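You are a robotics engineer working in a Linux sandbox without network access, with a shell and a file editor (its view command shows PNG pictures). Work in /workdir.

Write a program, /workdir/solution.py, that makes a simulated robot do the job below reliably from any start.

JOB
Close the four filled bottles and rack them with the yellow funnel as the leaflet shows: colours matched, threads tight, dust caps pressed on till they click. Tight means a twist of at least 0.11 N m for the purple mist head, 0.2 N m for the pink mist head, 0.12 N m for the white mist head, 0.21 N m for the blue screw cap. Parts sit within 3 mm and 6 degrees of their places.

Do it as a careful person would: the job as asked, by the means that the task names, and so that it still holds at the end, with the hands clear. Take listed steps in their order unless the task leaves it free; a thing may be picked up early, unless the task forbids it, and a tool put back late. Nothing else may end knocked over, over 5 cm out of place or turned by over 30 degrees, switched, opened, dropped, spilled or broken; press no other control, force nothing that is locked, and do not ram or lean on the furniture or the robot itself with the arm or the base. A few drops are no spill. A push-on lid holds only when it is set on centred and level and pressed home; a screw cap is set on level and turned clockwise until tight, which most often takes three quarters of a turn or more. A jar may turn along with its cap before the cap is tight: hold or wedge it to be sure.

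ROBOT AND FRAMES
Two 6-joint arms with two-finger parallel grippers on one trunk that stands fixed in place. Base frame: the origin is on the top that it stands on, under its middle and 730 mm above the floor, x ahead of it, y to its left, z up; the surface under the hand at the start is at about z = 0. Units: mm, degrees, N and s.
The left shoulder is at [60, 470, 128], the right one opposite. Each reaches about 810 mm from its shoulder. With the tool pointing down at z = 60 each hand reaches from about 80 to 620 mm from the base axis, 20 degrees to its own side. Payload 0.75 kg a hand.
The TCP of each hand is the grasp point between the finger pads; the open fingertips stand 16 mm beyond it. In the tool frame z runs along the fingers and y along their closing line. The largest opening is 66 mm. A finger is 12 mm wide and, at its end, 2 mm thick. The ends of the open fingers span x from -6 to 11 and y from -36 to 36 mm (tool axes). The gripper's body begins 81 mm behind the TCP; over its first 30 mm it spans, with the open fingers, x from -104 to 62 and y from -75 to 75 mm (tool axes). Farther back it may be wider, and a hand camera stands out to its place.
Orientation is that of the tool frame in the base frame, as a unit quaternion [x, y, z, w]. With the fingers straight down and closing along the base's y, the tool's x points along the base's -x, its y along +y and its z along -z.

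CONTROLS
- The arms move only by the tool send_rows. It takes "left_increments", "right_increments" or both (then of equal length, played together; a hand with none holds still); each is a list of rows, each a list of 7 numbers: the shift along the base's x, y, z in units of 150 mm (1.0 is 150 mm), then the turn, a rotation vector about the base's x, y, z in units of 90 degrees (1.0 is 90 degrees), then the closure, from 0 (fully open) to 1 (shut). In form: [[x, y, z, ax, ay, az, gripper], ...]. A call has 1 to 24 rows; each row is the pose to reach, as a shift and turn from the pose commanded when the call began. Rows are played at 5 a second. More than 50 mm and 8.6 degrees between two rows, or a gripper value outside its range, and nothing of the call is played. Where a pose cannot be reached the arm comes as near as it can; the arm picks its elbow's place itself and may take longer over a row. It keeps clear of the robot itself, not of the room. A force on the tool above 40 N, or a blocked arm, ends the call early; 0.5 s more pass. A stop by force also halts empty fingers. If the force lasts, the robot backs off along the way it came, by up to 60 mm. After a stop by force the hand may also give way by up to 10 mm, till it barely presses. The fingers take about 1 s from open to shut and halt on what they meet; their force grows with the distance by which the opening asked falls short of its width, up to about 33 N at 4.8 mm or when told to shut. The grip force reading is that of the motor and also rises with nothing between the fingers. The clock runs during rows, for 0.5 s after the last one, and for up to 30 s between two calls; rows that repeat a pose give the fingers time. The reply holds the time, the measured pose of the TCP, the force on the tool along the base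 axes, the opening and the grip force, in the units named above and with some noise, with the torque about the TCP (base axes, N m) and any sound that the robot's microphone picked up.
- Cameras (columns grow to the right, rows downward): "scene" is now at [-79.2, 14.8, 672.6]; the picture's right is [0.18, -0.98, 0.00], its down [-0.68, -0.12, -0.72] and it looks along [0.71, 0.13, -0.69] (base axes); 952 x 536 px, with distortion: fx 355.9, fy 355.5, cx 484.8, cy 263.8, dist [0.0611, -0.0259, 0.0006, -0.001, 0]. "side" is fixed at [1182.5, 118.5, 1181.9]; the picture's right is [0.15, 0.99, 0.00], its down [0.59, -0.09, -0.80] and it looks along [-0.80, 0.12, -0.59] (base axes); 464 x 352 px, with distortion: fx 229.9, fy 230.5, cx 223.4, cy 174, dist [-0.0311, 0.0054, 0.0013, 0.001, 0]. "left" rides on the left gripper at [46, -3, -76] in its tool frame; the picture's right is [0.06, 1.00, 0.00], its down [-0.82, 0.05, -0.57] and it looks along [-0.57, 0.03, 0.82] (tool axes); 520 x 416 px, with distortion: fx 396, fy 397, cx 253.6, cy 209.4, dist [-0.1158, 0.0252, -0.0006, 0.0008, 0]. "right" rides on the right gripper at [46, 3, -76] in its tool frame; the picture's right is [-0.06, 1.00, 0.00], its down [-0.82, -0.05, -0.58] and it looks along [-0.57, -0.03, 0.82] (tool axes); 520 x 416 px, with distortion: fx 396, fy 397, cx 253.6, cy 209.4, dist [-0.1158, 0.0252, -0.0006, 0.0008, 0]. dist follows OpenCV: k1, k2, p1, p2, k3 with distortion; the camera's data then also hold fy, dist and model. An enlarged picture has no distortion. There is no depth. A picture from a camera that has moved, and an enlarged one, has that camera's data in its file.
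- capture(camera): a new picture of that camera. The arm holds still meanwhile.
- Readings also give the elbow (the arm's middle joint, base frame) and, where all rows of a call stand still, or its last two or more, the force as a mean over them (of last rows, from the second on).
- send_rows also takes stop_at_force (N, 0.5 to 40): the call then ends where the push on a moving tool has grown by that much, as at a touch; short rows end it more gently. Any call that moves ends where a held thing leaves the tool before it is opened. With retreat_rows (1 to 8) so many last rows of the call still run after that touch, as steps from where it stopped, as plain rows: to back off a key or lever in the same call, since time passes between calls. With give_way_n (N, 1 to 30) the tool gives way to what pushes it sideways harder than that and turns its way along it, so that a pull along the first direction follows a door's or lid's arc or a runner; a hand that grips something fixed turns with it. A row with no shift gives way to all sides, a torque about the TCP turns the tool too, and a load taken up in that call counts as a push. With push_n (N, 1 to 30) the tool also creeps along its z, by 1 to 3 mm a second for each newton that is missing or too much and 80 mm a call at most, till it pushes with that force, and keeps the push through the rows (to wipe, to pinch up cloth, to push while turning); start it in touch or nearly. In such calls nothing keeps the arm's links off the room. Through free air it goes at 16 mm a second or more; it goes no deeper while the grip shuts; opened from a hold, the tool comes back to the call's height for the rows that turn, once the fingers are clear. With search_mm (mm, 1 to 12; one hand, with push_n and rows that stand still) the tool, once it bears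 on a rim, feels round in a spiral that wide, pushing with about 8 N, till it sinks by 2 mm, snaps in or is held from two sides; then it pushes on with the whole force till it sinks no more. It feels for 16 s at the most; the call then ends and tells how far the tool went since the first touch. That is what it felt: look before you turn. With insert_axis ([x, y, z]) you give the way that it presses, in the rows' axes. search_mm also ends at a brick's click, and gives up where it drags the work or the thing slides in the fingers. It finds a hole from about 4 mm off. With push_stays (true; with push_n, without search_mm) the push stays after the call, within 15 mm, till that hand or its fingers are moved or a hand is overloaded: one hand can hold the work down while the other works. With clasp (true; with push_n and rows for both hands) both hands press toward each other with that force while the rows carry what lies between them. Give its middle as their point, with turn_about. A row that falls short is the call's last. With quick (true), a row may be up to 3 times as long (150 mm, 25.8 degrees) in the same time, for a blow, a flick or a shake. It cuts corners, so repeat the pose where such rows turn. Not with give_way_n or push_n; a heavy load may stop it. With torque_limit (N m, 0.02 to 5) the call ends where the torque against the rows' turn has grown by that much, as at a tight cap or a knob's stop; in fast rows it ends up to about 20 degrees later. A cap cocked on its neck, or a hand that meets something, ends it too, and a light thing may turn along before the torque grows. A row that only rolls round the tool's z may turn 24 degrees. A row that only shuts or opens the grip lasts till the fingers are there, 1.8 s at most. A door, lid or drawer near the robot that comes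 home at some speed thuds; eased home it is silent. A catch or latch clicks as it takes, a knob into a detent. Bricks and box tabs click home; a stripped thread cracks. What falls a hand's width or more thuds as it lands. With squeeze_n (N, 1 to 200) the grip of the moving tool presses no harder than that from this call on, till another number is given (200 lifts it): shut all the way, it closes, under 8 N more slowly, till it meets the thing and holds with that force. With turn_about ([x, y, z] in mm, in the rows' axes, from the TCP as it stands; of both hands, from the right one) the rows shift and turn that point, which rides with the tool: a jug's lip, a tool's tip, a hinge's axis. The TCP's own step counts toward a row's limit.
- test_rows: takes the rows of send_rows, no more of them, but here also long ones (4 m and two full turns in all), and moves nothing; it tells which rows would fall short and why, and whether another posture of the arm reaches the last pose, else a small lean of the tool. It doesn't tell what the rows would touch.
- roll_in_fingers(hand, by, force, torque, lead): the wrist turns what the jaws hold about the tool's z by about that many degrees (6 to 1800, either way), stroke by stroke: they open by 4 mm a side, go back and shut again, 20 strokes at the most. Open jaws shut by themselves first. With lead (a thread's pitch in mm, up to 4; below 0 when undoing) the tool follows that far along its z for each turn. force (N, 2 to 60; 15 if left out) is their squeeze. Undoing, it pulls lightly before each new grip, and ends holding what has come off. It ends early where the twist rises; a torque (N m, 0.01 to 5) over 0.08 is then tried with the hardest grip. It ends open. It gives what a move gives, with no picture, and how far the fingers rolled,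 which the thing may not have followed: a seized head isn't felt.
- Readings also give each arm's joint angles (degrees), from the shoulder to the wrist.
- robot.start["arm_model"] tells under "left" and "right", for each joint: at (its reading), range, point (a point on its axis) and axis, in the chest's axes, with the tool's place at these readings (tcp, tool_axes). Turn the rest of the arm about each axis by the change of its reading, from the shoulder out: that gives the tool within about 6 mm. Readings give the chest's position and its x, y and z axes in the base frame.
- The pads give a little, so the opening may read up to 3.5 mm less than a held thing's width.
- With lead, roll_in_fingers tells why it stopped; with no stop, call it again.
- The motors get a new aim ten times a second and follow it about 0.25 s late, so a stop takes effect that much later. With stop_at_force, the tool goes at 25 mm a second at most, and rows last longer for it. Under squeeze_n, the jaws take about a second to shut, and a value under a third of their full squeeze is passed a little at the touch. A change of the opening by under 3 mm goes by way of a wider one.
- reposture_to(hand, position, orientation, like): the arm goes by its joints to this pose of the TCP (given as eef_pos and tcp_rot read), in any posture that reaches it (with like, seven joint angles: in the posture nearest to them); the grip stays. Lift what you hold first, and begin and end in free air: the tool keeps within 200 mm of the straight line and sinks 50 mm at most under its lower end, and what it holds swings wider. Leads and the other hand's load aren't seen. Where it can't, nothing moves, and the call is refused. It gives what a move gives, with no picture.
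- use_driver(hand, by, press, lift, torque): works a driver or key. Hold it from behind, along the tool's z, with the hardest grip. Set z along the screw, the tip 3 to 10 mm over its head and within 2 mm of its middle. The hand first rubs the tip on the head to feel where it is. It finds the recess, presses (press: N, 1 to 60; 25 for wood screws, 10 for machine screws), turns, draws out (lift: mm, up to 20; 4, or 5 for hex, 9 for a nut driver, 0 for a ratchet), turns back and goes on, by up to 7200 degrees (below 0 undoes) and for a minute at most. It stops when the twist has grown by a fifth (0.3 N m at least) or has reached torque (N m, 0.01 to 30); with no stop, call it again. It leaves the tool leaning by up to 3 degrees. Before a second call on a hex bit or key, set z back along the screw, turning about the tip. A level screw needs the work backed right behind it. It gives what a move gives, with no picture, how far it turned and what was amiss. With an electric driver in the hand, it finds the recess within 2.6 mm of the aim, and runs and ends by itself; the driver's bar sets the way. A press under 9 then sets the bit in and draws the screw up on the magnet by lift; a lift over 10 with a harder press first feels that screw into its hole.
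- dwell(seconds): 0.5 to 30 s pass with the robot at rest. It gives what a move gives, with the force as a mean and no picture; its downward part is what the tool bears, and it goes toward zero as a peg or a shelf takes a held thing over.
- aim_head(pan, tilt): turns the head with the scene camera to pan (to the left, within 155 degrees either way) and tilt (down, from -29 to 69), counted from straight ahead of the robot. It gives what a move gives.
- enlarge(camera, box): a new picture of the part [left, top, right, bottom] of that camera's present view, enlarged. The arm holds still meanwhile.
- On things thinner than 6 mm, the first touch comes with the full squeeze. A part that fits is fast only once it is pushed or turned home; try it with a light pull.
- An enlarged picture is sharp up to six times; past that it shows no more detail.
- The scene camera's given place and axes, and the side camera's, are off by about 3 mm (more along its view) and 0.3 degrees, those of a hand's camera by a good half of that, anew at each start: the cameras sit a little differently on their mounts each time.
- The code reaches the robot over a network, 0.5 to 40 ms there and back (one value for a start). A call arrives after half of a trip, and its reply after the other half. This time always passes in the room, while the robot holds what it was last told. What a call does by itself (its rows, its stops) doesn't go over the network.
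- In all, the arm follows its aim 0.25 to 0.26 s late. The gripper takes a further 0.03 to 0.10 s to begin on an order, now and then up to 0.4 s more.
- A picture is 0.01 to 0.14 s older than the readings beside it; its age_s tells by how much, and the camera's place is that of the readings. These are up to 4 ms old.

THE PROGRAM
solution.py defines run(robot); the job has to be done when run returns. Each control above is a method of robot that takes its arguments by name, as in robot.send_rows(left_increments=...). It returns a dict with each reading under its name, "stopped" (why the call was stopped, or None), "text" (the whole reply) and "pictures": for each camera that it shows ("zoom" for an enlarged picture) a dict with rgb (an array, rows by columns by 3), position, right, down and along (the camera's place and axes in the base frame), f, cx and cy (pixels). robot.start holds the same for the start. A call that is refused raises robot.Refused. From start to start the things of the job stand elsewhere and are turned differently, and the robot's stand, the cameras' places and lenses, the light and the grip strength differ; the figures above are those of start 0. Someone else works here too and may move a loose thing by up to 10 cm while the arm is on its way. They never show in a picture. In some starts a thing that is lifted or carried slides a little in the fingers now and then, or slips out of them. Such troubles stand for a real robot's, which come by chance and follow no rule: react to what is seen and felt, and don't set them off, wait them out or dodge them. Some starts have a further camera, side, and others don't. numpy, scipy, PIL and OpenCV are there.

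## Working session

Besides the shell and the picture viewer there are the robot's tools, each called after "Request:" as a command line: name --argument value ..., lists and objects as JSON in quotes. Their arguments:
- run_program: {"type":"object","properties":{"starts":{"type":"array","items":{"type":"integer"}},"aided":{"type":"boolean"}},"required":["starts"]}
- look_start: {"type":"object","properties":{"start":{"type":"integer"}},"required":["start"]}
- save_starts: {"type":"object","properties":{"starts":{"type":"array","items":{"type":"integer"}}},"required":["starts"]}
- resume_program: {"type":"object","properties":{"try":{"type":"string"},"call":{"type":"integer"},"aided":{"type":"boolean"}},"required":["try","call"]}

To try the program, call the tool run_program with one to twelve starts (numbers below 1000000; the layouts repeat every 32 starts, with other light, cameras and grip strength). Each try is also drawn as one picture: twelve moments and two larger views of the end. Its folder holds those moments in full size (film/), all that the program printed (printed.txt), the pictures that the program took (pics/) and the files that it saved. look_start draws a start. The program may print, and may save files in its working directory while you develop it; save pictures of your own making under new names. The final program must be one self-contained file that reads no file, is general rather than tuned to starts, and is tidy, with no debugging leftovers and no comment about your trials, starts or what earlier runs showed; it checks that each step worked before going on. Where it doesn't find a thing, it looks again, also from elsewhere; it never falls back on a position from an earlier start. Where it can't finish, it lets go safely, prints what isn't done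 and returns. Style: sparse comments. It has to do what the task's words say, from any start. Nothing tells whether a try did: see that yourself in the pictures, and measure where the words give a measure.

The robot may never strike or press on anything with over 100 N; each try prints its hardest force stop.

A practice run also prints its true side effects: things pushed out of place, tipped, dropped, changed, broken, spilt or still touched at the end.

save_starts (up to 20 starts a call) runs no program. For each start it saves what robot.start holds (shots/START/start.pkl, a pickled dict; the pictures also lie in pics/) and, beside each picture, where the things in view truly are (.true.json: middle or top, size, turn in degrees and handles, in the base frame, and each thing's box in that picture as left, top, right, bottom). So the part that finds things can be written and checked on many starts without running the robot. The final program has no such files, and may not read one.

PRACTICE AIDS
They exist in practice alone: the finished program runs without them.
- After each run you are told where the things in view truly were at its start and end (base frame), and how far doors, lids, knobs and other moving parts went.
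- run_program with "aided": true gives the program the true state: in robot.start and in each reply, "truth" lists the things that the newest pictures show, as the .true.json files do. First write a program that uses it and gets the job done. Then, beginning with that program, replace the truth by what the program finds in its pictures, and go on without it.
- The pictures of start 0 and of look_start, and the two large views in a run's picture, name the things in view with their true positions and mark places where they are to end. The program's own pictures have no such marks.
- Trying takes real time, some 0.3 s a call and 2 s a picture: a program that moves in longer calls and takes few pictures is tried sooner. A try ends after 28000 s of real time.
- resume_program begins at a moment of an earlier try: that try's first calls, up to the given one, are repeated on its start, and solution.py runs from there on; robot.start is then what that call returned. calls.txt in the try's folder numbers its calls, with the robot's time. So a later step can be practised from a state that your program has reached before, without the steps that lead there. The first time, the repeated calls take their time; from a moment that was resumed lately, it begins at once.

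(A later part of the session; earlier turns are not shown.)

```bash
cd /workdir && cat src/20_view.py src/40_look.py
```

```text
# ---------------------------------------------------------------- pictures and landmarks

class View:
    """A picture with its camera's pose; R has the columns right, down and along."""

    def __init__(self, picture):
        self.rgb = np.asarray(picture["rgb"])
        self.p = np.array(picture["position"], float)
        self.R = Rotation.from_matrix(np.array([picture["right"], picture["down"], picture["along"]]).T).as_matrix()
        self.f = vec(picture["f"], picture.get("fy", picture["f"]))
        self.c = vec(picture["cx"], picture["cy"]) - 0.5
        self.dist = np.array(picture.get("dist", np.zeros(5)), float)
        self.size = vec(*self.rgb.shape[1::-1])
        self.soft = cv2.GaussianBlur(self.rgb.astype("f4"), (0, 0), 0.7)
        self.grey = self.soft.mean(2)
        self.blocked = np.zeros(self.rgb.shape[:2], "f4")
        self.tones, self.paints = None, {}

    def pixel(self, X, p=None, R=None):
        Y = (X - (self.p if p is None else p)) @ (self.R if R is None else R)
        x, y = np.moveaxis(np.clip(Y[..., :2] / np.maximum(Y[..., 2:], 1), -1.6, 1.6), -1, 0)
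        k1, k2, p1, p2 = self.dist[:4]
        r = x * x + y * y
        k = 1 + k1 * r + k2 * r * r
        return np.stack([x * k + 2 * p1 * x * y + p2 * (r + 2 * x * x),
                         y * k + p1 * (r + 2 * y * y) + 2 * p2 * x * y], -1) * self.f + self.c

    def ray(self, u):
        K = np.array([[self.f[0], 0, self.c[0]], [0, self.f[1], self.c[1]], [0, 0, 1]])
        x = cv2.undistortPoints(np.reshape(u, (-1, 1, 2)).astype(float), K, self.dist)[:, 0]
        return unit(np.c_[x, np.ones(len(x))] @ self.R.T).reshape(np.shape(u)[:-1] + (3,))

    def at_height(self, u, z):
        d = self.ray(u)
        return self.p + d * ((z - self.p[2]) / np.minimum(d[..., 2], -1e-3))[..., None]

    def sees(self, u):
        return sample(self.blocked, u, 1.0) < 0.01

    def scale(self, X):
        """Pixels to the millimetre at these points."""
        return self.f[0] / np.maximum((X - self.p) @ self.R[:, 2], 10)

    def paint(self, colour):
        """For each pixel and each paint of a part of this colour, how alike they look."""
        if colour not in self.paints:
            own, liquid = likeness(self.tones, colour), likeness(self.tones, "liquid")
            self.paints[colour] = np.dstack([0 * own, own, liquid])
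        return self.paints[colour]

    def block(self, points):
        cv2.fillConvexPoly(self.blocked, cv2.convexHull(self.pixel(points).reshape(-1, 2).astype("i4")), 1.0)


def ramp(x, zero, one):
    return np.clip((x - zero) / (one - zero), 0, 1)


def likeness(tones, colour):
    light, red, blue = cv2.split(tones)
    if colour == "purple":
        return ramp(np.minimum(red, blue), 0.1, 0.3)
    if colour == "pink":
        return ramp(red + 0.9 * blue, 0.11, 0.19) * ramp(blue, 0.2, 0.08) * ramp(light, -1.4, -1)
    if colour == "blue":
        return ramp(blue, 0.12, 0.35) * ramp(red, 0, -0.12)
    if colour == "yellow":
        return ramp(blue, -0.5, -1)
    if colour == "green":
        return ramp(red, -0.08, -0.25) * ramp(blue, 0.25, 0.1)
    if colour == "label":
        return np.maximum(likeness(tones, "green"), likeness(tones, "liquid"))
    if colour == "liquid":
        return (ramp(blue + 0.8 * red, -0.06, -0.14) * ramp(blue, -0.7, -0.5) * ramp(red, -0.12, -0.04)
                * ramp(light, -1.1, -0.8))
    warm = np.maximum(ramp(red - blue, 0.025, 0.06), ramp(light, 0.25, 0.4))
    return warm * ramp(np.abs(red), 0.115, 0.08) * ramp(np.abs(blue), 0.2, 0.15) * ramp(light, -0.9, -0.5)


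def sample(image, u, outside=np.nan):
    flat = u.reshape(-1, 2).astype("f4")
    count = len(flat)
    flat = np.concatenate([flat, np.zeros((-count % 512 + 512, 2), "f4")]).reshape(-1, 512, 2)
    out = cv2.remap(image, flat, None, cv2.INTER_LINEAR, borderMode=cv2.BORDER_CONSTANT, borderValue=(outside,) * 4)
    return out.reshape((-1,) + image.shape[2:])[:count].reshape(u.shape[:-1] + image.shape[2:])


def outline(x0, x1, y0, y1, z, step=5, bright=1):
    """Edge samples of a level rectangle: point, direction to the bright side, direction along."""
    out = []
    for x in np.arange(x0 + step / 2, x1, step):
        out += [((x, y0, z), (0, bright, 0), (1, 0, 0)), ((x, y1, z), (0, -bright, 0), (1, 0, 0))]
    for y in np.arange(y0 + step / 2, y1, step):
        out += [((x0, y, z), (bright, 0, 0), (0, 1, 0)), ((x1, y, z), (-bright, 0, 0), (0, 1, 0))]
    return np.array(out, float)


def hole(x, y, z, radius):
    out = about(2, np.linspace(0, 2 * np.pi, int(radius) + 8, endpoint=False))
    return np.stack([out[:, :, 0] * radius + (x, y, z), out[:, :, 0], out[:, :, 1]], 1)


class Fixture:
    """A rigid landmark that stands on the table: its edges and boxes in its own frame."""

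    def __init__(self, edges, boxes, lean=0.0):
        self.own_edges = np.concatenate(edges)
        self.lean = about(1, lean)
        self.boxes = [(vec(*b[::2]), vec(*b[1::2])) for b in boxes]
        self.place(np.zeros(3))

    def place(self, pose):
        self.pose = pose
        self.p, self.R = vec(pose[0], pose[1], 0), about(2, pose[2]) @ self.lean
        self.edges = self.own_edges @ self.R.T
        self.edges[:, 0] += self.p

    def point(self, *own):
        return self.p + self.R @ vec(*own)

    def own(self, X):
        return (X - self.p) @ self.R

    def bounds(self):
        corners = vec(*[c for box in self.boxes for c in itertools.product(*zip(*box))]) @ self.R.T + self.p
        return corners.min(0), corners.max(0)

    def distance(self, X):
        X = self.own(X)
        gaps = [np.maximum(lo - X, X - hi) for lo, hi in self.boxes]
        return np.min([norm(np.maximum(g, 0)) + np.minimum(g.max(-1), 0) for g in gaps], 0)

    def hides(self, X, eye, margin=0.0):
        X = self.own(X)
        X, d = np.moveaxis(X, -1, 0).copy(), np.moveaxis(self.own(eye) - X + 1e-9, -1, 0).copy()
        hidden = np.zeros(X.shape[1:], bool)
        for lo, hi in self.boxes:
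            enter, leave = 0, 1
            for k in range(3):
                a, b = (lo[k] - margin - X[k]) / d[k], (hi[k] + margin - X[k]) / d[k]
                enter, leave = np.maximum(enter, np.minimum(a, b)), np.minimum(leave, np.maximum(a, b))
            hidden |= enter < leave
        return hidden


RACK_HOLES = {"label": (125, 27.5), "purple": (50, 16.6), "pink": (-12, 16.6), "white": (-78, 19.7),
              "yellow": (-140, 6.5)}
STAND_HOLES = 0, -55, -110, -175


def make_rack():
    labels = [outline(-36, -24, y - 15, y + 15, 32, 4, -1) for y in (50, -12, -78)]
    holes = [hole(4, y, 31.3, radius + 0.6) for y, radius in RACK_HOLES.values()]
    return Fixture([outline(-40, 40, -165, 165, 32)] + labels + holes, [(-40, 40, -165, 165, 0, 32)])


def make_board():
    edges = [outline(-74.5, 74.5, -219.7, 219.7, 7.4, 6), outline(22, 58, -210, 30, 93.8)]
    return Fixture(edges, [(-75, 75, -220, 220, 0, 8), (22, 58, -210, 30, 82, 94),
                           (22, 58, 22, 30, 0, 82), (22, 58, -210, -202, 0, 82)])


def make_leaflet():
    return Fixture([outline(0, 300, -210, 210, 0, 12)], [(0, 300, -210, 210, -12, 0)], rad(-61))


def edge_normals(view, edges, p=None, R=None):
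    X, bright, along = edges[:, 0], edges[:, 1], edges[:, 2]
    u = view.pixel(X, p, R)
    n = unit((view.pixel(X + along, p, R) - u)[:, ::-1] * (1, -1))
    return u, n * np.sign(np.sum((view.pixel(X + bright, p, R) - u) * n, 1))[:, None]


def peak(slope, steps, reach, cap, favour=1.0):
    """Offset and height of the best peak in each row of slope."""
    slope = np.nan_to_num(slope, nan=1e6)
    is_peak = (slope[:, 1:-1] >= slope[:, 2:]) & (slope[:, 1:-1] > slope[:, :-2]) & (slope[:, 1:-1] < 1e5)
    worth = (np.minimum(slope, cap) * favour)[:, 1:-1] * np.exp(-0.5 * (steps[1:-1] / reach) ** 2)
    i = np.argmax(np.where(is_peak, worth, -1), 1) + 1
    rows = np.arange(len(slope))
    a, b, c = slope[rows, i - 1], slope[rows, i], slope[rows, i + 1]
    shift = np.clip(0.5 * (a - c) / np.minimum(a - 2 * b + c, -1e-6), -1, 1)
    return steps[i] + shift * (steps[1] - steps[0]), np.where(is_peak[rows, i - 1], b, 0)


def edge_offsets(view, u, n, reach):
    steps = np.arange(-reach - 1, reach + 1.01, 0.5)
    profile = sample(view.grey, u[:, None] + n[:, None] * steps[:, None])
    level = np.nan_to_num(profile, nan=255).mean(1, keepdims=True) + 20
    offset, height = peak((profile[:, 2:] - profile[:, :-2]) / level, steps[1:-1], reach, 0.2)
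    return offset, (height > 0.025) & view.sees(u + n * offset[:, None])


def robust_step(J, offset, scale, prior, pull, noise):
    step = np.zeros(J.shape[1])
    for _ in range(6):
        miss = offset - J @ step
        JW = J.T / (1 + (miss / scale) ** 2) ** 2 / noise ** 2
        step = np.linalg.solve(JW @ J + prior, JW @ offset + prior @ pull)
    return step, JW @ J, miss


def gradients(grey, blur):
    soft = cv2.GaussianBlur(np.log(grey + 25), (0, 0), blur)
    return np.dstack([cv2.Sobel(soft, cv2.CV_32F, 1, 0), cv2.Sobel(soft, cv2.CV_32F, 0, 1)]) / 8


def edge_support(slope, u, n):
    return np.clip(np.sum(sample(slope, u, 0) * n, -1), -0.02, 0.04)


def best_apart(scores, places, apart, count):
    """Indices of the best scores whose places lie some way from each other."""
    scores, chosen = np.array(scores, float), []
    while len(chosen) < count and np.isfinite(scores.max()):
        chosen.append(scores.argmax())
        scores[norm(places - places[chosen[-1]]) < apart] = -np.inf
    return chosen


def likely_turns(view, edges):
    """Turns of the camera, up to some degrees, that lay the edges well on the picture."""
    slope = gradients(view.grey, 2.5) * (1 - view.blocked[..., None])
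    u, n = edge_normals(view, edges)
    near = np.flatnonzero((u > -80).all(1) & (u < view.size + 80).all(1))[::3]
    pan = np.arange(-12, 12.1, 0.75)
    turns = rad(list(itertools.product(pan, pan, np.arange(-10, 10.1, 2))))
    R = view.R @ turn(turns)
    support = edge_support(slope, view.pixel(edges[near, 0], None, R), n[near]) @ (edges[near, 2, :2] ** 2)
    return R[best_apart(np.sqrt(support.clip(0)).sum(1), turns * (1, 1, 0.4), rad(2), 8)]


def locate_camera(view, edges, doubt, reaches):
    """Moves the view's camera till the edges fit. Gives the information gained, how many edges fit,
    and the share of the expected information that they give in the worst direction."""
    prior, start_p, start_R = np.linalg.inv(doubt), view.expected[0], view.expected[1]
    for reach in reaches:
        u, n = edge_normals(view, edges)
        offset, good = edge_offsets(view, u, n, reach)
        steps = np.diag([0.1] * 3 + [1e-3] * 3)
        shifted = view.pixel(edges[:, 0], view.p + steps[:, None, :3], turn(steps[:, 3:]) @ view.R)
        J = np.sum((shifted - u) * n, 2).T / np.diag(steps)
        pull = np.r_[start_p - view.p, turn_of(start_R @ view.R.T)]
        step, information, miss = robust_step(J[good], offset[good], reach / 4, prior, pull, 1.0)
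        view.p, view.R = view.p + step[:3], turn(step[3:]) @ view.R
    fitting, seen = J[good][np.abs(miss) < 0.7], J[view.sees(u)]
    share = eigh(fitting.T @ fitting + prior, seen.T @ seen + prior, eigvals_only=True)[0]
    return information, len(fitting), share


def search_fixture(view, fixture, xs, ys):
    """Likely poses of a fixture from its edges, anywhere on a grid of places."""
    slope = gradients(view.grey, 2)
    places = vec(*itertools.product(xs, ys, [0]))
    poses, scores = [], []
    for yaw in rad(np.arange(-21, 21.1, 3)):
        fixture.place(vec(0, 0, yaw))
        edges = fixture.edges[::max(1, len(fixture.edges) // 50) | 1]
        X = places[:, None] + edges[:, 0]
        u = view.pixel(X)
        n = unit(view.pixel(X + edges[:, 1]) - u)
        scores.append(np.sqrt((edge_support(slope, u, n) @ edges[:, 2, 1::-1] ** 2).clip(0)).sum(1))
        poses.append(places + UP * yaw)
    poses = np.concatenate(poses)
    return poses[best_apart(np.concatenate(scores), poses[:, :2], 20, 4)]


def fit_fixtures(view, fixtures, reaches, camera_doubt, hidden=lambda X: False):
    """Refines the fixtures' poses and the camera together; gives the share of each one's edges that fit."""
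    sizes = np.r_[vec(3, 3, 3, *rad([0.3] * 3)) * camera_doubt, [20, 20, 0.2] * len(fixtures)]
    owner = np.concatenate([[k] * len(f.edges) for k, f in enumerate(fixtures)])
    shown = ~np.asarray(hidden(np.concatenate([f.edges[:, 0] for f in fixtures])))
    moved = np.zeros(len(sizes))
    for reach in reaches:
        edges = np.concatenate([f.edges for f in fixtures])
        X = edges[:, 0]
        u, n = edge_normals(view, edges)
        offset, good = edge_offsets(view, u, n, reach)
        good &= shown
        columns = [view.pixel(X, view.p + e[:3], turn(e[3:]) @ view.R) for e in np.diag(sizes[:6] * 0.01)]
        for k, f in enumerate(fixtures):
            for shift in (0.2, 0, 0), (0, 0.2, 0), np.cross(UP, X - f.p) * 0.002:
                columns.append(view.pixel(X + (owner == k)[:, None] * shift))
        J = np.sum((np.array(columns) - u) * n, 2).T / (sizes * 0.01)
        step, _, miss = robust_step(J[good], offset[good], reach / 4, np.diag(sizes ** -2.0), -moved, 1.0)
        moved += step
        view.p, view.R = view.p + step[:3], turn(step[3:6]) @ view.R
        for k, f in enumerate(fixtures):
            f.place(f.pose + step[6 + 3 * k:9 + 3 * k])
    return [np.sum((np.abs(miss) < 0.8) & (owner[good] == k)) / len(f.edges) for k, f in enumerate(fixtures)]


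# ---------------------------------------------------------------- looking

BALL = unit(list(itertools.product((-1, -0.5, 0.5, 1), repeat=3)))


def block_fingers(view, arm):
    p, R = arm.pose()
    corners = vec((8, -1.5, 18), (-8, -1.5, 18), (8, 5, 18), (14, -1.5, -25), (-16, -1.5, -25), (14, 22, -25),
                  (16, -1.5, -55), (-25, -1.5, -55), (16, 30, -55)) + (0, arm.gap / 2, 0)
    along = np.linspace(0, 1, 6)[:, None, None, None]
    for side in -1, 1:
        view.block(p + ((corners[:, None] * along + corners * (1 - along)) * (1, side, 1)) @ R.T)


def block_arm(view, arm):
    centres, radii = arm_balls(arm, arm.q, arm.gap)
    fingers = centres[radii == 0]
    groups = [fingers[side::2, None] + BALL * 3 for side in (0, 1)]
    groups += [centres[k] + BALL * (radii[k] * 1.15 + 5) for k in np.flatnonzero(radii)]
    for points in groups:
        if ((points - view.p) @ view.R[:, 2]).min() > 20:
            view.block(points)


class Looker(Mover):
    def hidden(self, X, eye, skip=()):
        """Which points lie behind something known."""
        hidden = np.zeros(X.shape[:-1], bool)
        for fixture in self.fixtures + [self.leaflet]:
            hidden |= fixture.hides(X, eye, -1.5)
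        for part in self.placed():
            if part not in skip:
                hidden |= part.hides(X, eye, 1.5)
        return hidden

    def balance(self, view, camera):
        """Gives the view its tones: brightness, redness and blueness, measured against the mat."""
        X = vec(*[self.board.point(x, y, 8) for x in range(-65, 66, 10) for y in range(-210, 211, 15)])
        u = view.pixel(X)
        u = u[view.sees(u) & ~self.hidden(X, view.p)]
        tones = np.log(view.soft + 6) @ np.array([[1 / 3, 1, 0], [1 / 3, -1, -1], [1 / 3, 0, 1]], "f4")
        if len(u) > 150 or camera not in self.casts:
            self.casts[camera] = np.nanmedian(sample(tones, u), 0)
        view.tones = tones - self.casts[camera]

    def look(self, arm, box=None):
        """A picture by a hand's camera, placed by the landmarks that it shows."""
        if box is None:
            picture = self.call("capture", camera=arm.name)["pictures"][arm.name]
        else:
            picture = self.call("enlarge", camera=arm.name, box=box)["pictures"]["zoom"]
        arm.note_mount(picture)
        view = View(picture)
        view.p, view.R = view.expected = arm.camera(arm.q)
        block_fingers(view, arm)
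        block_arm(view, self.other(arm))
        edges = np.concatenate([f.edges for f in self.fixtures])
        edges = edges[~self.hidden(edges[:, 0], view.p)]
        doubt = arm.camera_doubt() * 2 + np.diag([0.5 ** 2] * 3 + [rad(0.15) ** 2] * 3)
        unsure = np.sqrt(np.diag(doubt)[3:].max()) * view.f[0]
        fits = []
        for R in likely_turns(view, edges) if unsure > 8 and box is None else [view.R]:
            view.p, view.R = view.expected[0], R
            fits.append(locate_camera(view, edges, doubt, (12, 9, 6, 4, 3, 2)[0 if unsure > 3 else 2:]) + (view.p, view.R))
        information, fitting, share, p, R = max(fits, key=lambda fit: fit[1] * (fit[2] + 0.3))
        view.fit = fitting, share  # DEV
        if fitting > 30 and share > 0.25:
            arm.learn(p, R, information)
        view.p, view.R = arm.camera(arm.q)
        self.balance(view, arm.name)
        return view

    def vantage(self, arm, target, distance, way=UP):
        """Brings a hand's camera to where it sees the target from about this direction."""
        ways = unit(unit(way) + self.random.normal(0, 0.25, (16, 1, 3)) * np.linspace(0, 1.5, 16)[:, None, None])
        R = frame(ways) @ about(2, rad(np.arange(0, 360, 15))) @ DOWN @ frame(unit(arm.mount_R @ (0, -0.2, 1))).T
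        eyes = target + ways * distance
        q, room = arm.joints_for(eyes - R @ arm.mount_p, R)
        cost = norm((q - arm.q) * LEVERS) + 20 * angle_between(ways, way) + 4 * angle_between(R[..., 2], -UP)
        hidden = vec(*[any(f.hides(target + UP * 9, eye) for f in self.fixtures) for eye in eyes[:, 0]])
        usable = room > rad(3)
        q, cost = q[usable], (cost + 2000 * hidden[:, None])[usable]
        clear = self.hand_room(arm, q, 66, self.obstacles(arm)) > 25
        if not clear.any():
            raise Trouble("the %s hand cannot look there" % arm.name)
        self.travel(arm, q[clear][cost[clear].argmin()])

    def overview(self, centre, width):
        """An enlarged scene picture of about this width (mm) round a point."""
        base = self.scene
        half = np.clip(base.scale(centre) * width / 2, 79, base.size[0] / 2 - 1)
        half = vec(half, half * base.size[1] / base.size[0])
        middle = np.clip(base.pixel(centre), half, base.size - half)
        box = [int(v) for v in np.r_[middle - half, middle + half]]
        view = View(self.call("enlarge", camera="scene", box=box)["pictures"]["zoom"])
        view.p, view.R = base.p, base.R
        for arm in self.arms:
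            block_arm(view, arm)
        self.balance(view, "scene")
        return view

    def find_fixtures(self):
        self.call("aim_head", pan=-15, tilt=55)
        self.call("dwell", seconds=0.5)
        scene = self.scene = View(self.call("capture", camera="scene")["pictures"]["scene"])
        for fixture in self.fixtures:
            self.find_fixture(scene, fixture, range(100, 600, 8))
        view = self.overview((self.rack.p + self.board.p) / 2 + (20, 0, 20), 800)
        fit_fixtures(view, self.fixtures, (10, 6, 3, 2, 2), 1)
        scene.p, scene.R = view.p, view.R
        scene.grey = cv2.morphologyEx(scene.grey, cv2.MORPH_CLOSE, np.ones((5, 5)))
        self.find_fixture(scene, self.leaflet, range(300, 700, 8))

    def find_fixture(self, view, fixture, xs):
        fits = []
        for pose in search_fixture(view, fixture, xs, range(-450, 450, 8)):
            fixture.place(pose)
            fits.append((fit_fixtures(view, [fixture], (7, 7, 5, 3, 2), 0.01)[0], fixture.pose))
        share, pose = max(fits, key=lambda fit: fit[0])
        fixture.place(pose)
        if share < 0.3:
            raise Trouble("the rack, the stand or the leaflet is not in view")
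```

```bash
cd /workdir && cat src/45_find.py
```

```text
# ---------------------------------------------------------------- finding the parts

Fit = collections.namedtuple("Fit", "part paint edges seen")
GRID = vec(*itertools.product(range(100, 620, 4), range(-620, 460, 4), [0]))
HANGING = {HEAD: 22, FUNNEL: 68}
SURE, LIKELY = 0.45, 0.2


def edge_places(view, part, u, du, paint, reach):
    """Where (mm outward) the picture has an edge near each point of a contour, and how clear it is."""
    pixels = np.median(norm(du))
    reach = max(reach, 1.5 / pixels)
    count = min(int(reach * pixels / 0.6), 20) + 3
    steps = np.arange(-count, count + 1) * reach / (count - 3)
    U = u[:, None] + du[:, None] * steps[:, None]
    aside = du[:, None, ::-1] * (1, -1) * max(0.7, 1.5 / pixels)
    rgb = sample(view.soft, np.array([U - aside, U, U + aside])).mean(0)
    level = np.nan_to_num(rgb, nan=255).mean((1, 2))[:, None] + 20
    slope = norm(rgb[:, 3:-1] - rgb[:, 1:-3]) / level
    alike = sample(view.paint(part.colour), U, 0)[np.arange(len(u)), :, paint]
    favour = 0.3 + np.maximum(alike[:, :-4] - alike[:, 4:], 0)
    offset, height = peak(slope, steps[2:-2], reach * 0.8, 0.4, favour)
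    return offset, ramp(height, 0.03, 0.1) * view.sees(u + du * offset[:, None])


def looseness(shift, turn_by, R=np.eye(3)):
    """Information about a pose that is known to these millimetres and degrees along the axes R."""
    R = np.kron(np.eye(2), R)
    return R @ np.diag(np.r_[shift, rad(turn_by)] ** -2.0) @ R.T


def backed(X, eye, part, things):
    """Which points lie in line with a known thing of the part's colour."""
    far = X + (X - eye) * np.clip((X[..., 2:] - 9) / (eye[2] - X[..., 2:]), 0, 1)
    over = np.zeros(X.shape[:-1], bool)
    for thing in things:
        loose = isinstance(thing, Part)
        if loose and thing.colour == part.colour or part.colour == "white" and not (loose and thing.shape in PLAIN_SHAPES):
            over |= thing.hides(far, eye, 0.5)
    return over


class Finder(Looker):
    def neighbours(self, part):
        return self.fixtures + [self.leaflet] + [other for other in self.placed() if other.name != part.name]

    def sights(self, part, views, spread=0.0):
        """The views that show some of a part, each with the known things in line with it."""
        centre, size = part.at(part.shape.height / 2), part.shape.height / 2 + part.shape.radius + spread
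        probes = part.middle() + BALL[::3] * part.shape.radius
        return [(view, [thing for thing in self.neighbours(part) if thing.hides(2 * centre - view.p, view.p, size)])
                for view in views if view.sees(view.pixel(probes)).any()]

    def outline_in(self, sight, part, p, axis, which=slice(None)):
        view, things = sight
        X, across, weight, paint = part.shape.contour(p, axis, view.p, which)
        u = view.pixel(X)
        weight = weight * view.sees(u)
        live = weight > 0
        for thing in things:
            weight[live] *= ~thing.hides(X[live], view.p, 1.0 if isinstance(thing, Part) else -1.0)
        return X, across, u, view.pixel(X + across) - u, weight, paint

    def paint_score(self, part, p, axis, sights, reach, most=200):
        """How well the part's colours end at its contour, for many poses at once; and how much of it is seen."""
        which = np.flatnonzero(part.shape.marks[:, 7])
        which = which[::-(-len(which) // most)]
        paints = np.unique(part.shape.marks[which, 7])
        got = seen = np.zeros(p.shape[:-1] + paints.shape)
        for view, things in sights:
            X, _, u, du, weight, paint = self.outline_in((view, things), part, p, axis, which)
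            both = np.array([u - du * (reach + 1.7 * (paint == LIQUID)[..., None]), u + du * reach])
            inside, outside = np.take_along_axis(sample(view.paint(part.colour), both, 0), paint[None, ..., None], -1)[..., 0]
            if part.colour == "white":
                outside = outside * ramp(np.abs(np.subtract(*sample(view.tones, both, 0)[..., 0])), 0.4, 0.1)
            contrast = np.where(backed(X, view.p, part, things) & (paint == OWN), inside * 0.3, inside - outside * 0.8)
            weight = weight[..., None] * (paint[..., None] == paints) / len(which) * 2
            got, seen = got + (weight * contrast[..., None]).sum(-2), seen + weight.sum(-2)
        score = np.maximum(got / (seen + 0.2 / len(paints)), 0.02).prod(-1) ** (1 / len(paints))
        return score * (1 if part.shape.opaque else 1.3), seen.sum(-1)

    def refine(self, part, sights, prior, pivot, reaches=(3, 2, 1.2, 0.8)):
        """Fits a part's contour to the edges in the pictures; the prior is about its point at height 'pivot'."""
        centre, axis, moved = part.at(pivot), part.axis, np.zeros(6)
        share = 0.0
        for reach in reaches:
            rows = []
            for sight in sights:
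                X, across, u, du, weight, paint = self.outline_in(sight, part, centre - axis * pivot, axis)
                k = weight > 0.25
                if k.sum() > 5:
                    offset, clear = edge_places(sight[0], part, u[k], du[k], paint[k], reach)
                    noise = np.hypot(0.35, 0.7 / norm(du[k]))
                    rows.append(np.c_[offset, noise, weight[k], clear, across[k], np.cross(X[k] - centre, across[k])])
            if not rows:
                break
            rows = np.concatenate(rows)
            offset, noise, weight, clear = rows[:, :4].T
            step, _, miss = robust_step(rows[:, 4:], offset, np.maximum(reach / 2, noise), prior, -moved,
                                        noise * 2 / np.sqrt(weight * clear + 1e-9))
            centre, axis, moved = centre + step[:3], turn(step[3:]) @ axis, moved + step
            share = np.sum(weight * clear * (np.abs(miss) < noise)) / weight.sum()
        part = part.moved(centre - axis * pivot, axis)
        paint, seen = self.paint_score(part, part.p, part.axis, sights, 1.8)
        return Fit(part, float(paint), share, float(seen))

    def floor(self, X):
        own = np.abs(self.board.own(X))
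        return np.where((own[..., 0] < 75) & (own[..., 1] < 220), 8.0, 0.0)

    def resting(self, shape, middle, axis):
        """The feet of parts that rest with their middles over these points."""
        p = middle - axis * shape.middle
        skin = p[..., None, :] + shape.skin @ flip(frame(axis))
        return p - UP * (skin[..., 2] - self.floor(skin)).min(-1)[..., None]

    def refit(self, part, sights, reaches=(3, 2, 1.2, 0.8)):
        """Refines the pose of a part that stands, lies or leans."""
        tilt = angle_between(part.axis, UP)
        prior = (looseness((6, 6, 0.5), (0.15, 0.15, 1)) if tilt < 3 or tilt > 177 else
                 looseness((6, 6, 1), (2, 2, 20)) if abs(tilt - 90) < 3 else looseness((6, 6, 2), (10, 10, 20)))
        return self.refine(part, sights, prior, part.shape.middle, reaches)

    def pose_near(self, part, spot, views):
        """The best pose in which a part may rest near a spot."""
        shape, fits = part.shape, []
        sights = self.sights(part.moved(spot - UP * shape.middle, UP), views, 15)
        for tilt in shape.tilts:
            free = 0 < tilt < 180
            count = 150 if free else 50
            poses = np.c_[self.random.normal(spot[:2], 1 + shape.radius / 4, (count, 2)),
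                          np.full(count, rad(tilt)), self.random.uniform(-np.pi, np.pi, count)]
            for reach, least in (4, 0.12), (3, 0.2), (2, 0.25), (1.5, 0.25):
                axis = (about(2, poses[:, 3]) @ about(1, poses[:, 2]))[..., 2]
                p = self.resting(shape, poses[:, :3] * (1, 1, 0), axis)
                score = self.paint_score(part, p, axis, sights, reach, 50)[0]
                best = np.argsort(-score)[:6]
                if score[best[0]] < least:
                    break
                jitter = vec(0.6, 0.6, 0.02 * (free and tilt != 90), 0.06) * reach
                poses = np.r_[poses[best], self.random.normal(poses[best], jitter, (count // 12, 6, 4)).reshape(-1, 4)]
            else:
                fits.append(self.refit(part.moved(p[best[0]], axis[best[0]]), sights))
                if tilt == 0 and fits[0].paint > 0.6 and fits[0].edges > 0.75:
                    break
        return max(fits, key=self.merit, default=None)

    def merit(self, fit):
        part = fit.part
        skin = part.p + part.shape.skin @ frame(part.axis).T
        if self.hangs(part):
            skin = skin[skin[:, 2] > 97]
        inside = min(thing.distance(skin).min() for thing in self.neighbours(part))
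        upright = angle_between(part.axis, UP) < 3
        return fit.paint * fit.edges * ramp(inside, -5, -2.5) * (1 if upright else 0.9)

    def hangs(self, part):
        return part.shape in HANGING and part.p[2] > 15 and abs(self.board.own(part.p)[0] - 40) < 10

    def spots(self, part, views, cells, count):
        """Places where blobs of the part's colour line up in the pictures."""
        shape = part.shape
        X = cells + UP * (self.floor(cells) + (shape.middle if shape.tilts[0] == 0 else 10))[:, None]
        got, seen = np.zeros(len(X)), np.zeros(len(X))
        for view in views:
            maps = view.paint(part.colour)
            if part.colour == "white":
                maps = maps * ramp(view.tones[..., :1], -0.7, 0.5)
            _, maps, liquid = cv2.split(cv2.resize(maps, None, fx=0.25, fy=0.25, interpolation=cv2.INTER_AREA))
            if not shape.opaque:
                maps = np.maximum(liquid, maps * cv2.GaussianBlur(liquid, (0, 0), 3) * 2.5)
            u = view.pixel(X)
            k = np.flatnonzero(view.sees(u))
            k = k[~self.hidden(X[k], view.p)]
            k = k[~backed(X[k], view.p, part, self.neighbours(part) if shape.opaque else [])]
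            if len(k):
                size = np.median(view.scale(X[k])) * shape.marks[:, 0].max() / 4
                blob = cv2.GaussianBlur(maps, (0, 0), size * 0.5) - cv2.GaussianBlur(maps, (0, 0), size * 1.6)
                got[k] += sample(blob, (u[k] - 1.5) / 4, 0)
                seen[k] += 1
        score = got / (seen + 0.7)
        score[score < 0.06] = -np.inf
        return X[best_apart(score, X, shape.marks[:, 0].max() + 8, count)]

    def candidates(self, part, views, cells):
        for y in STAND_HOLES if part.shape in HANGING else ():
            hanging = part.moved(self.board.point(40, y, HANGING[part.shape]), UP)
            if norm(cells - hanging.p).min() < 80:
                yield self.refit(hanging, self.sights(hanging, views))
        yield None
        for spot in self.spots(part, views, cells, 6):
            yield self.pose_near(part, spot, views)

    def search(self, parts, views, cells=GRID):
        """Gives the parts that show in the pictures their poses, the clearest first."""
        for enough in SURE, LIKELY:
            fits = []
            for part in (part for part in parts if part.p is None):
                best = 0
                for fit in self.candidates(part, views, cells):
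                    if fit:
                        fits.append((self.merit(fit), part, fit.part))
                        best = max(best, fits[-1][0])
                    if best > SURE or best > LIKELY and part.shape is HEAD and not fit:
                        break
            for merit, part, found in sorted(fits, key=lambda fit: -fit[0]):
                if part.p is None and merit > LIKELY * 0.7:
                    fit = self.refit(found, self.sights(found, views), (1.2, 0.8))
                    if self.merit(fit) > (LIKELY if self.hangs(found) else enough):
                        part.p, part.axis, part.merit = fit.part.p, fit.part.axis, self.merit(fit)

    def nearer_arm(self, X):
        return min(self.arms, key=lambda arm: norm(arm.shoulder - X) + 40 * (arm is self.left))

    def look_at(self, target, distance, way=UP, arm=None):
        arm = arm or self.nearer_arm(target)
        self.park(self.other(arm))
        self.vantage(arm, target, distance, way)
        return self.look(arm)

    def overviews(self):
        middle = (self.rack.p + self.board.p) / 2
        return [self.overview(middle + (50, y, 40), 800) for y in (-170, 260)]

    def round_of_looks(self):
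        for arm, x, y, way in ((self.right, -70, -60, (-0.15, -0.25, 1)), (self.right, -70, -240, (0.25, 0, 1)),
                               (self.right, 100, -150, (0.05, 0, 1)), (self.right, 100, 70, (0, -0.2, 1)),
                               (self.left, -60, 160, (0, 0.3, 1)), (self.left, 20, 280, (0.2, 0.1, 1)),
                               (self.left, 90, 160, (-0.1, 0.1, 1))):
            try:
                yield self.look_at(self.board.point(x, y, 0), 360, vec(*way), arm)
            except Trouble:
                continue

    def survey(self):
        for arm in self.arms:
            self.glide(arm, self.parking(arm), DOWN, 200, rest=False)
        self.find_fixtures()
        views = self.overviews() + list(self.round_of_looks())
        self.search(self.parts.values(), views)
        for part in self.wanted:
            if part.p is None or part.merit < 0.3 and not self.hangs(part):
                self.find(part, views)

    def find(self, part, views=()):
        """Looks for a part, first where it was, then from the head, then from everywhere, and last from nearby."""
        views, last = list(views), part.p

        def looks():
            if last is not None:
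                yield [self.look_at(last * (1, 1, 0), 330)]
            for _ in range(2):
                for arm in self.arms:
                    self.park(arm)
                yield self.overviews()
                yield from ([view] for view in self.round_of_looks())

        for new in looks():
            views += new
            part.p = None
            self.search([part], views)
            if part.p is not None and part.merit < SURE:
                views.append(self.look_at(part.middle(), 240, unit(self.nearer_arm(part.p).shoulder - part.p) * 0.3 + UP))
                part.p = None
                self.search([part], views)
            if part.p is not None:
                return
        raise Trouble("the %s was not found" % part.name)

    def glance(self):
        """Checks from the head whether the rack or a loose part has moved."""
        view = self.overview((self.rack.p + self.board.p) / 2 + (20, 0, 30), 800)
        before = self.rack.pose
        racked = [(part, self.rack.own(part.p)) for part in self.placed() if part in self.done]
        share, = fit_fixtures(view, [self.rack], (5, 3, 2, 2), 0.01, lambda X: self.hidden(X, view.p))
        if share < 0.2 or norm((self.rack.pose - before) * (1, 1, 150)) < 0.5:
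            self.rack.place(before)
        for part, own in racked:
            part.p = self.rack.point(*own)
        for part in self.placed():
            if part in self.done or self.hangs(part) or any(part is arm.held for arm in self.arms):
                continue
            fit = self.refit(part, self.sights(part, [view]), (2, 1))
            if fit.seen > 0.7 and fit.paint < 0.15:
                old = part.p, part.axis
                part.p = None
                self.search([part], [view], GRID[norm(GRID - old[0] * (1, 1, 0)) < 140])
                if part.p is None:
                    part.p, part.axis = old
```

```bash
cd /workdir && cat src/50_hands.py src/60_job.py
```

```text
# ---------------------------------------------------------------- picking and placing

Hold = collections.namedtuple("Hold", "low width depth squeeze cost")
Plan = collections.namedtuple("Plan", "cost arm hold tilt yaw")
# Where a part's foot goes, how far above that it is free, and the part that it sits on.
Seat = collections.namedtuple("Seat", "p rise host")
# The fingertips reach down to 'low' on the part and 'depth' past its axis.
HOLDS = {SLIM: [Hold(50, 32, 12, 24, 0), Hold(80, 18, 7, 24, 6)],
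         STOUT: [Hold(51, 38, 12, 24, 0), Hold(82, 18, 7, 24, 6)],
         REFILL: [Hold(88, 54, 12, 24, 0), Hold(127.5, 22, 7, 24, 6)],
         FUNNEL: [Hold(48, 52, 8, 10, 0)],
         HEAD: [Hold(74.5, 21, 7, 20, 0), Hold(74, 21, 3.5, 20, 6)],
         DUST_CAP: [Hold(7, 19, 7, 24, 0), Hold(6, 19, 3.5, 24, 6)],
         SCREW_CAP: [Hold(3.5, 26, 6, 24, 0), Hold(1.5, 26, 3.5, 24, 6)]}
YAWS = rad(np.arange(-180, 180, 10))
TILTS = rad(np.arange(-70, 71, 10))
BACK = 45


def grasp_pose(p, axis, hold, tilt, yaw):
    R = frame(axis) @ about(2, yaw) @ about(1, tilt) @ DOWN
    height = hold.low + hold.depth * np.cos(tilt) + 6 * np.abs(np.sin(tilt))
    return p + axis * np.asarray(height)[..., None] - R[..., 2] * (16 - hold.depth), R


def opening(hold):
    return min(66, hold.width + 15)


class Handler(Finder):
    def pose_costs(self, arm, part, at, R, gap, rise, host=None):
        """The cost of having the open hand round a part in each of these poses, and of coming and leaving."""
        places = np.array([at, at - R[..., 2] * BACK / 2, at - R[..., 2] * BACK, at + UP * rise / 2, at + UP * rise])
        q, room = arm.joints_for(places, np.broadcast_to(R, places.shape + (3,)))
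        room = np.where(np.abs(q - q[0]).max(-1) < rad(60), room, -1).min(0)
        cost = np.full(len(at), np.inf)
        ok = np.flatnonzero(room > rad(2))
        if len(ok):
            X, radii = arm_balls(arm, q[0, ok], gap)
            near = [part] + [host] * (host is not None)
            ok = ok[(clearance(X, radii, near, table=False) > 1) & (X[..., 2].min(-1) > 1)]
        if len(ok):
            obstacles = self.obstacles(arm, [self.parts[part.name], host])
            X, radii = arm_balls(arm, q[:, ok], gap)
            free = np.min([clearance(X[..., :TIP_POINTS, :], 0, obstacles, table=False) + 3, arm_room(X),
                           clearance(X[..., TIP_POINTS:, :], radii[TIP_POINTS:], obstacles)], (0, 1))
            cost[ok] = np.where(free > 3.5, 120 / np.maximum(free, 1) + 60 / np.degrees(room[ok]), np.inf)
        return cost, q[0]

    def grasp_costs(self, arm, part, hold, rise, host=None, tilts=TILTS):
        tilt, yaw = np.meshgrid(tilts, YAWS, indexing="ij")
        at, R = grasp_pose(part.p, part.axis, hold, tilt.ravel(), yaw.ravel())
        cost, q = self.pose_costs(arm, part, at, R, opening(hold), rise, host)
        return cost.reshape(tilt.shape), q.reshape(tilt.shape + (6,))

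    def lift_for(self, part):
        return 104 - part.p[2] if self.hangs(part) else 32

    def plan(self, part, seat):
        """The best way for one hand to take a part and stand it upright on a seat, or None."""
        plans = []
        for arm, hold in itertools.product(self.arms, HOLDS[part.shape]):
            pick, pick_q = self.grasp_costs(arm, part, hold, self.lift_for(part))
            k = np.isfinite(pick).any(1)
            if k.any():
                tilts = TILTS[k]
                place, place_q = self.grasp_costs(arm, part.moved(seat.p, UP), hold, seat.rise + 14, seat.host, tilts)
                cost = (pick[k, :, None] + place[:, None] + norm(pick_q[k, :, None] - place_q[:, None]) * 1.5
                        + (np.abs(tilts) * 10 + (tilts > 0.2) * 6)[:, None, None] + hold.cost)
                t, a, _ = np.unravel_index(cost.argmin(), cost.shape)
                plans.append(Plan(cost.min(), arm, hold, tilts[t], YAWS[a]))
        return min((plan for plan in plans if np.isfinite(plan.cost)), key=lambda plan: plan.cost, default=None)

    def pick(self, part, plan):
        arm, hold = plan.arm, plan.hold
        planned, R = grasp_pose(part.p, part.axis, hold, plan.tilt, plan.yaw)
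        self.park(self.other(arm))
        arm.closure = 1 - opening(hold) / 66
        self.travel(arm, arm.joints_for(planned - R[:, 2] * BACK, R)[0])
        self.glance()
        fit = self.refit(part, self.sights(part, [self.look(arm)]), (4, 3, 2, 1.2, 0.8))
        if fit.paint * fit.edges < 0.13:
            raise Lost("the %s is not where it was" % part.name)
        part.p, part.axis = fit.part.p, fit.part.axis
        p, R = min((grasp_pose(part.p, part.axis, hold, plan.tilt, yaw) for yaw in rad(np.arange(360))),
                   key=lambda pose: norm(turn_of(pose[1] @ R.T)))
        if norm(p - planned) > 6:
            raise Trouble("the %s has shifted" % part.name)
        self.glide(arm, p - R[:, 2] * 28, R)
        self.settle(arm, p - R[:, 2] * 28, R, 1.5, 2)
        self.glide(arm, p - R[:, 2] * 2, R, 60)
        self.settle(arm, p, R, 1.0, 3)
        self.fingers(arm, 0, squeeze_n=hold.squeeze)
        if not -4.5 < arm.gap - hold.width < 3:
            raise Lost("the fingers did not close on the %s" % part.name)
        p, R = arm.pose()
        arm.held, arm.grip = part, ((part.p - p) @ R * (1, 0, 1), unit(part.axis @ R * (1, 0, 1)))
        self.glide(arm, p + UP * self.lift_for(part), R, 80)
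        self.check_grip(arm, self.look(arm))

    def check_grip(self, arm, view):
        """Measures how the part sits in the fingers."""
        part, (p, R) = arm.held, arm.pose()
        pinch = (p + R[:, 2] * 8 - part.p) @ part.axis
        sights = self.sights(part, [view], 20)
        slide, tip = vec(*itertools.product(range(-6, 31, 3), rad(np.arange(-30, 31, 6)))).T
        axis = turn(R[:, 1] * tip[:, None]) @ part.axis
        foot = part.at(pinch) - axis * pinch - UP * slide[:, None]
        k = self.paint_score(part, foot, axis, sights, 2, 80)[0].argmax()
        prior = looseness((2.5, 1.5, 2.5), (0.7, 5, 0.7), R)
        same, slid = (self.refine(start, sights, prior, pinch, (2.5, 1.5, 1, 0.6))
                      for start in (part, part.moved(foot[k], axis[k])))
        fit = slid if slid.paint * slid.edges > 1.15 * same.paint * same.edges else same
        if arm.gap < 8 or fit.paint * fit.edges < 0.08:
            raise Lost("the %s has slipped" % part.name)
        arm.grip = (fit.part.p - p) @ R, fit.part.axis @ R
        self.carry_along(arm)

    def place_pose(self, arm, foot, R):
        """The tool poses, nearest to the orientations R, that stand the held part upright at a point."""
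        R = swing(R @ arm.grip[1], UP) @ R
        return foot - R @ arm.grip[0], R

    def aim(self, arm, seat_of, R):
        """Looks at the held part and at what it goes on; gives the tool's pose with the part seated."""
        view = self.look(arm)
        self.check_grip(arm, view)
        host = seat_of().host
        if host is not None:
            sights = [(view, things + [arm.held]) for view, things in self.sights(host, [view])]
            fit = self.refine(host, sights, looseness((1.5, 1.5, 0.5), (0.3, 0.3, 1)), host.shape.height, (2, 1.2, 0.8))
            if fit.edges > 0.4:
                host.p, host.axis = fit.part.p, UP
        return self.place_pose(arm, seat_of().p, R)

    def lower(self, arm, p, R, heights):
        """Goes down by stages till something bears; gives the height that is left."""
        for height in heights:
            stopped = self.straight(arm, p + UP * height, R, 50)
            if stopped or arm.pose()[0][2] - p[2] > height + 1.5 and arm.force[2] > 5:
                break
        return arm.pose()[0][2] - p[2]

    def put(self, arm, hold, seat_of):
        """Stands the held part on its seat and keeps hold of it."""
        part, seat = arm.held, seat_of()
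        at, R = self.place_pose(arm, seat.p, about(2, YAWS) @ arm.pose()[1])
        cost, q = self.pose_costs(arm, part.moved(seat.p, UP), at, R, opening(hold), seat.rise + 14, seat.host)
        k = np.argmin(cost + norm(q - arm.q) * 1.5)
        if not np.isfinite(cost[k]):
            raise Trouble("the %s cannot be set down as it is held" % part.name)
        self.travel(arm, arm.joints_for(at[k] + UP * (seat.rise + 14), R[k])[0])
        p, R = self.aim(arm, seat_of, R[k])
        mouth = seat.rise
        if part.shape is HEAD:
            self.hover(arm, p + UP * (mouth + 4), R, 1.5)
            mouth = 7.5 if seat.host else 0
            self.glide(arm, p + UP * (mouth + 14), R, 60)
            p, R = self.aim(arm, seat_of, R)
        for attempt in range(7):
            aside = about(2, attempt * 2.1)[:, 0] * 1.2 * (attempt > 1)
            self.hover(arm, p + aside + UP * (mouth + 3.5), R, 0.6)
            if self.lower(arm, p + aside, R, [mouth - 7, 0] if mouth > 12 else [-0.5]) < 3.5:
                return
            self.glide(arm, p + UP * (mouth + 14), R, 60)
            p, R = self.aim(arm, seat_of, R)
        raise Trouble("the %s does not go onto its seat" % part.name)

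    def hover(self, arm, p, R, within):
        self.glide(arm, p, R, 80)
        held = arm.held
        self.settle(arm, p, R, within, beyond=arm.grip[0] + arm.grip[1] * 72 * (held.shape is HEAD and within < 1))

    def let_go(self, arm, gap):
        """Takes the load off the arm, then opens."""
        if abs(arm.force[2]) > 4:
            self.bear(arm, np.zeros(3))
        arm.held = None
        self.fingers(arm, gap)

    def withdraw(self, arm):
        p, R = arm.pose()
        self.glide(arm, p - R[:, 2] * BACK, R)


# ---------------------------------------------------------------- the job

TIGHT = {"purple mist head": 0.11, "pink mist head": 0.2, "white mist head": 0.12, "blue screw cap": 0.21}
STEPS = [["purple-banded bottle", "pink-banded bottle", "white-banded bottle", "refill bottle"], ["yellow funnel"],
         [colour + " mist head" for colour in COLOURS], ["blue screw cap"], [colour + " dust cap" for colour in COLOURS]]


class Job(Handler):
    def seat(self, part):
        if part.shape is DUST_CAP:
            host = self.parts[part.colour + " mist head"]
            return Seat(host.at(86), 19, host)
        if part.shape is HEAD:
            host = self.parts[part.colour + "-banded bottle"]
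            return Seat(host.at(host.shape.height - 79.5), 79.5, host)
        if part.shape is SCREW_CAP:
            host = self.parts["refill bottle"]
            return Seat(host.at(host.shape.height - 7.5), 7.5, host)
        floor = 10 if part.shape is FUNNEL else 8
        return Seat(self.rack.point(4, RACK_HOLES[part.colour][0], floor), 32 - floor, None)

    def resting_places(self, part):
        """Free places where a part can stand upright for a new grip, the handiest first."""
        others = self.neighbours(part)
        if part.shape is HEAD:
            holes = [self.board.point(40, y, HANGING[HEAD]) for y in STAND_HOLES]
            return [Seat(p, 72, None) for p in holes if min(t.distance(p + UP * 90) for t in others) > 10]
        places = vec(*[self.board.point(x, y, 8) for x in (-45, -20) for y in range(-180, 181, 30)])
        free = clearance(places[:, None] + UP * 45, 0, others, 80, False) - part.shape.radius
        goal = self.seat(part).p
        cost = norm(places - (part.p + goal) / 2) + np.abs(places[:, 1] - goal[1]) * 0.5 - np.minimum(free, 45) * 4
        return [Seat(places[k], 0, None) for k in best_apart(np.where(free > 15, -cost, -np.inf), places, 50, 8)]

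    def restand(self, part):
        """Stands a part upright on a place from which a hand can take it to its seat."""
        for rest in self.resting_places(part):
            plan = self.plan(part, rest)
            if plan and self.plan(part.moved(rest.p, UP), self.seat(part)):
                self.pick(part, plan)
                self.put(plan.arm, plan.hold, lambda: rest)
                self.let_go(plan.arm, opening(plan.hold))
                self.withdraw(plan.arm)
                part.p, part.axis = part.p * (1, 1, 0) + UP * rest.p[2], UP
                return
        raise Trouble("no hand can take the %s" % part.name)

    def install(self, part):
        if part.shape in (DUST_CAP, SCREW_CAP) and angle_between(part.axis, UP) > 50:
            self.tell_ends(part)
        upright = angle_between(part.axis, UP) < 50
        plan = self.plan(part, self.seat(part)) if upright else None
        if plan is None:
            self.restand(part)
            plan = self.plan(part, self.seat(part))
        arm = plan.arm
        self.pick(part, plan)
        if part.shape is DUST_CAP:
            self.put(arm, plan.hold, lambda: Seat(self.seat(part).p + UP * 6, 13, self.seat(part).host))
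            self.press_home(arm, part)
        else:
            self.put(arm, plan.hold, lambda: self.seat(part))
        self.let_go(arm, opening(plan.hold))
        self.done.add(part)
        part.p, part.axis = self.seat(part).p, UP
        if part.name in TIGHT:
            arm = self.screw(arm, part)
        self.withdraw(arm)
        self.glance()
        fit = self.refit(part, self.sights(part, [self.look(arm)]))
        part.p = fit.part.p

    def press_home(self, arm, part):
        self.heard = ""
        for force in 8, 14, 20, 26, 32:
            self.bear(arm, -UP * force)
            if "click" in self.heard:
                return

    def screwing_pose(self, arm, part, roll):
        p, R = grasp_pose(part.p, UP, HOLDS[part.shape][0], 0.0, 0.0)
        q = arm.joints_for(p, R)[0]
        q, room = arm.joints_for(p, about(2, q[5] - rad(roll)) @ R)
        return arm.true(q) + (room,)

    def screw(self, arm, part):
        bottle, hold, need = self.seat(part).host, HOLDS[part.shape][0], TIGHT[part.name]
        P, R, room = self.screwing_pose(arm, part, 0)
        if angle_between(arm.pose()[1][:, 2], -UP) > 4:
            self.withdraw(arm)
            if room < rad(3):
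                self.park(arm)
                arm = self.other(arm)
            P, R, room = self.screwing_pose(arm, part, -165)
            arm.closure = 1 - opening(hold) / 66
            self.travel(arm, arm.joints_for(P + UP * BACK, R)[0])
            self.look(arm)
            self.glide(arm, P, R, 60)

        def level():
            R = arm.pose()[1]
            return swing(R[:, 2], -UP) @ R

        lean, pivot, tight = 3.0, bottle.at(8), False
        side = self.rack.R[:, 1] * (-1 if bottle.shape is REFILL else 1)
        for stroke in range(5):
            if stroke:
                P[2] = arm.pose()[0][2]
                self.bear(arm, np.zeros(3), arm.joints_for(P, level())[0])
                self.fingers(arm, hold.width + 13)
            self.roll(arm, -165)
            self.settle(arm, P, level(), 1.2)
            self.fingers(arm, 0, squeeze_n=200 if need > 0.15 else 25)
            if arm.gap < hold.width - 4:
                raise Trouble("the fingers did not close on the %s" % part.name)
            self.bear(arm, -UP * 17)
            if stroke < 2:
                to = 45 if stroke else 165
                tight = self.roll(arm, to, 22, (to + 165) / 120, torque_limit=need + 0.04)
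            while arm.q[5] < rad(135) and not tight:
                T = turn(np.cross(UP, side) * rad(lean))
                P[2] = arm.pose()[0][2]
                self.bear(arm, -UP * 15, arm.joints_for(pivot + T @ (P - pivot), T @ level())[0])
                tight = self.roll(arm, np.degrees(arm.q[5]) + 30, 6, 0.25, torque_limit=need + 0.04)
                if abs(arm.torque[2]) > 0.09:
                    lean = min(lean + 1.5, 8)
            if tight:
                break
        P[2] = arm.pose()[0][2]
        self.bear(arm, np.zeros(3), arm.joints_for(P, level())[0])
        self.settle(arm, P, level(), 1.2)
        self.let_go(arm, opening(hold))
        part.p = part.p - UP * 4.5
        if not tight:
            raise Trouble("the %s did not get tight" % part.name)
        return arm

    def tell_ends(self, part):
        pass

    def work(self):
        self.survey()
        for step in STEPS:
            for name in step:
                self.install(self.parts[name])
        for arm in self.arms:
            self.park(arm)
```

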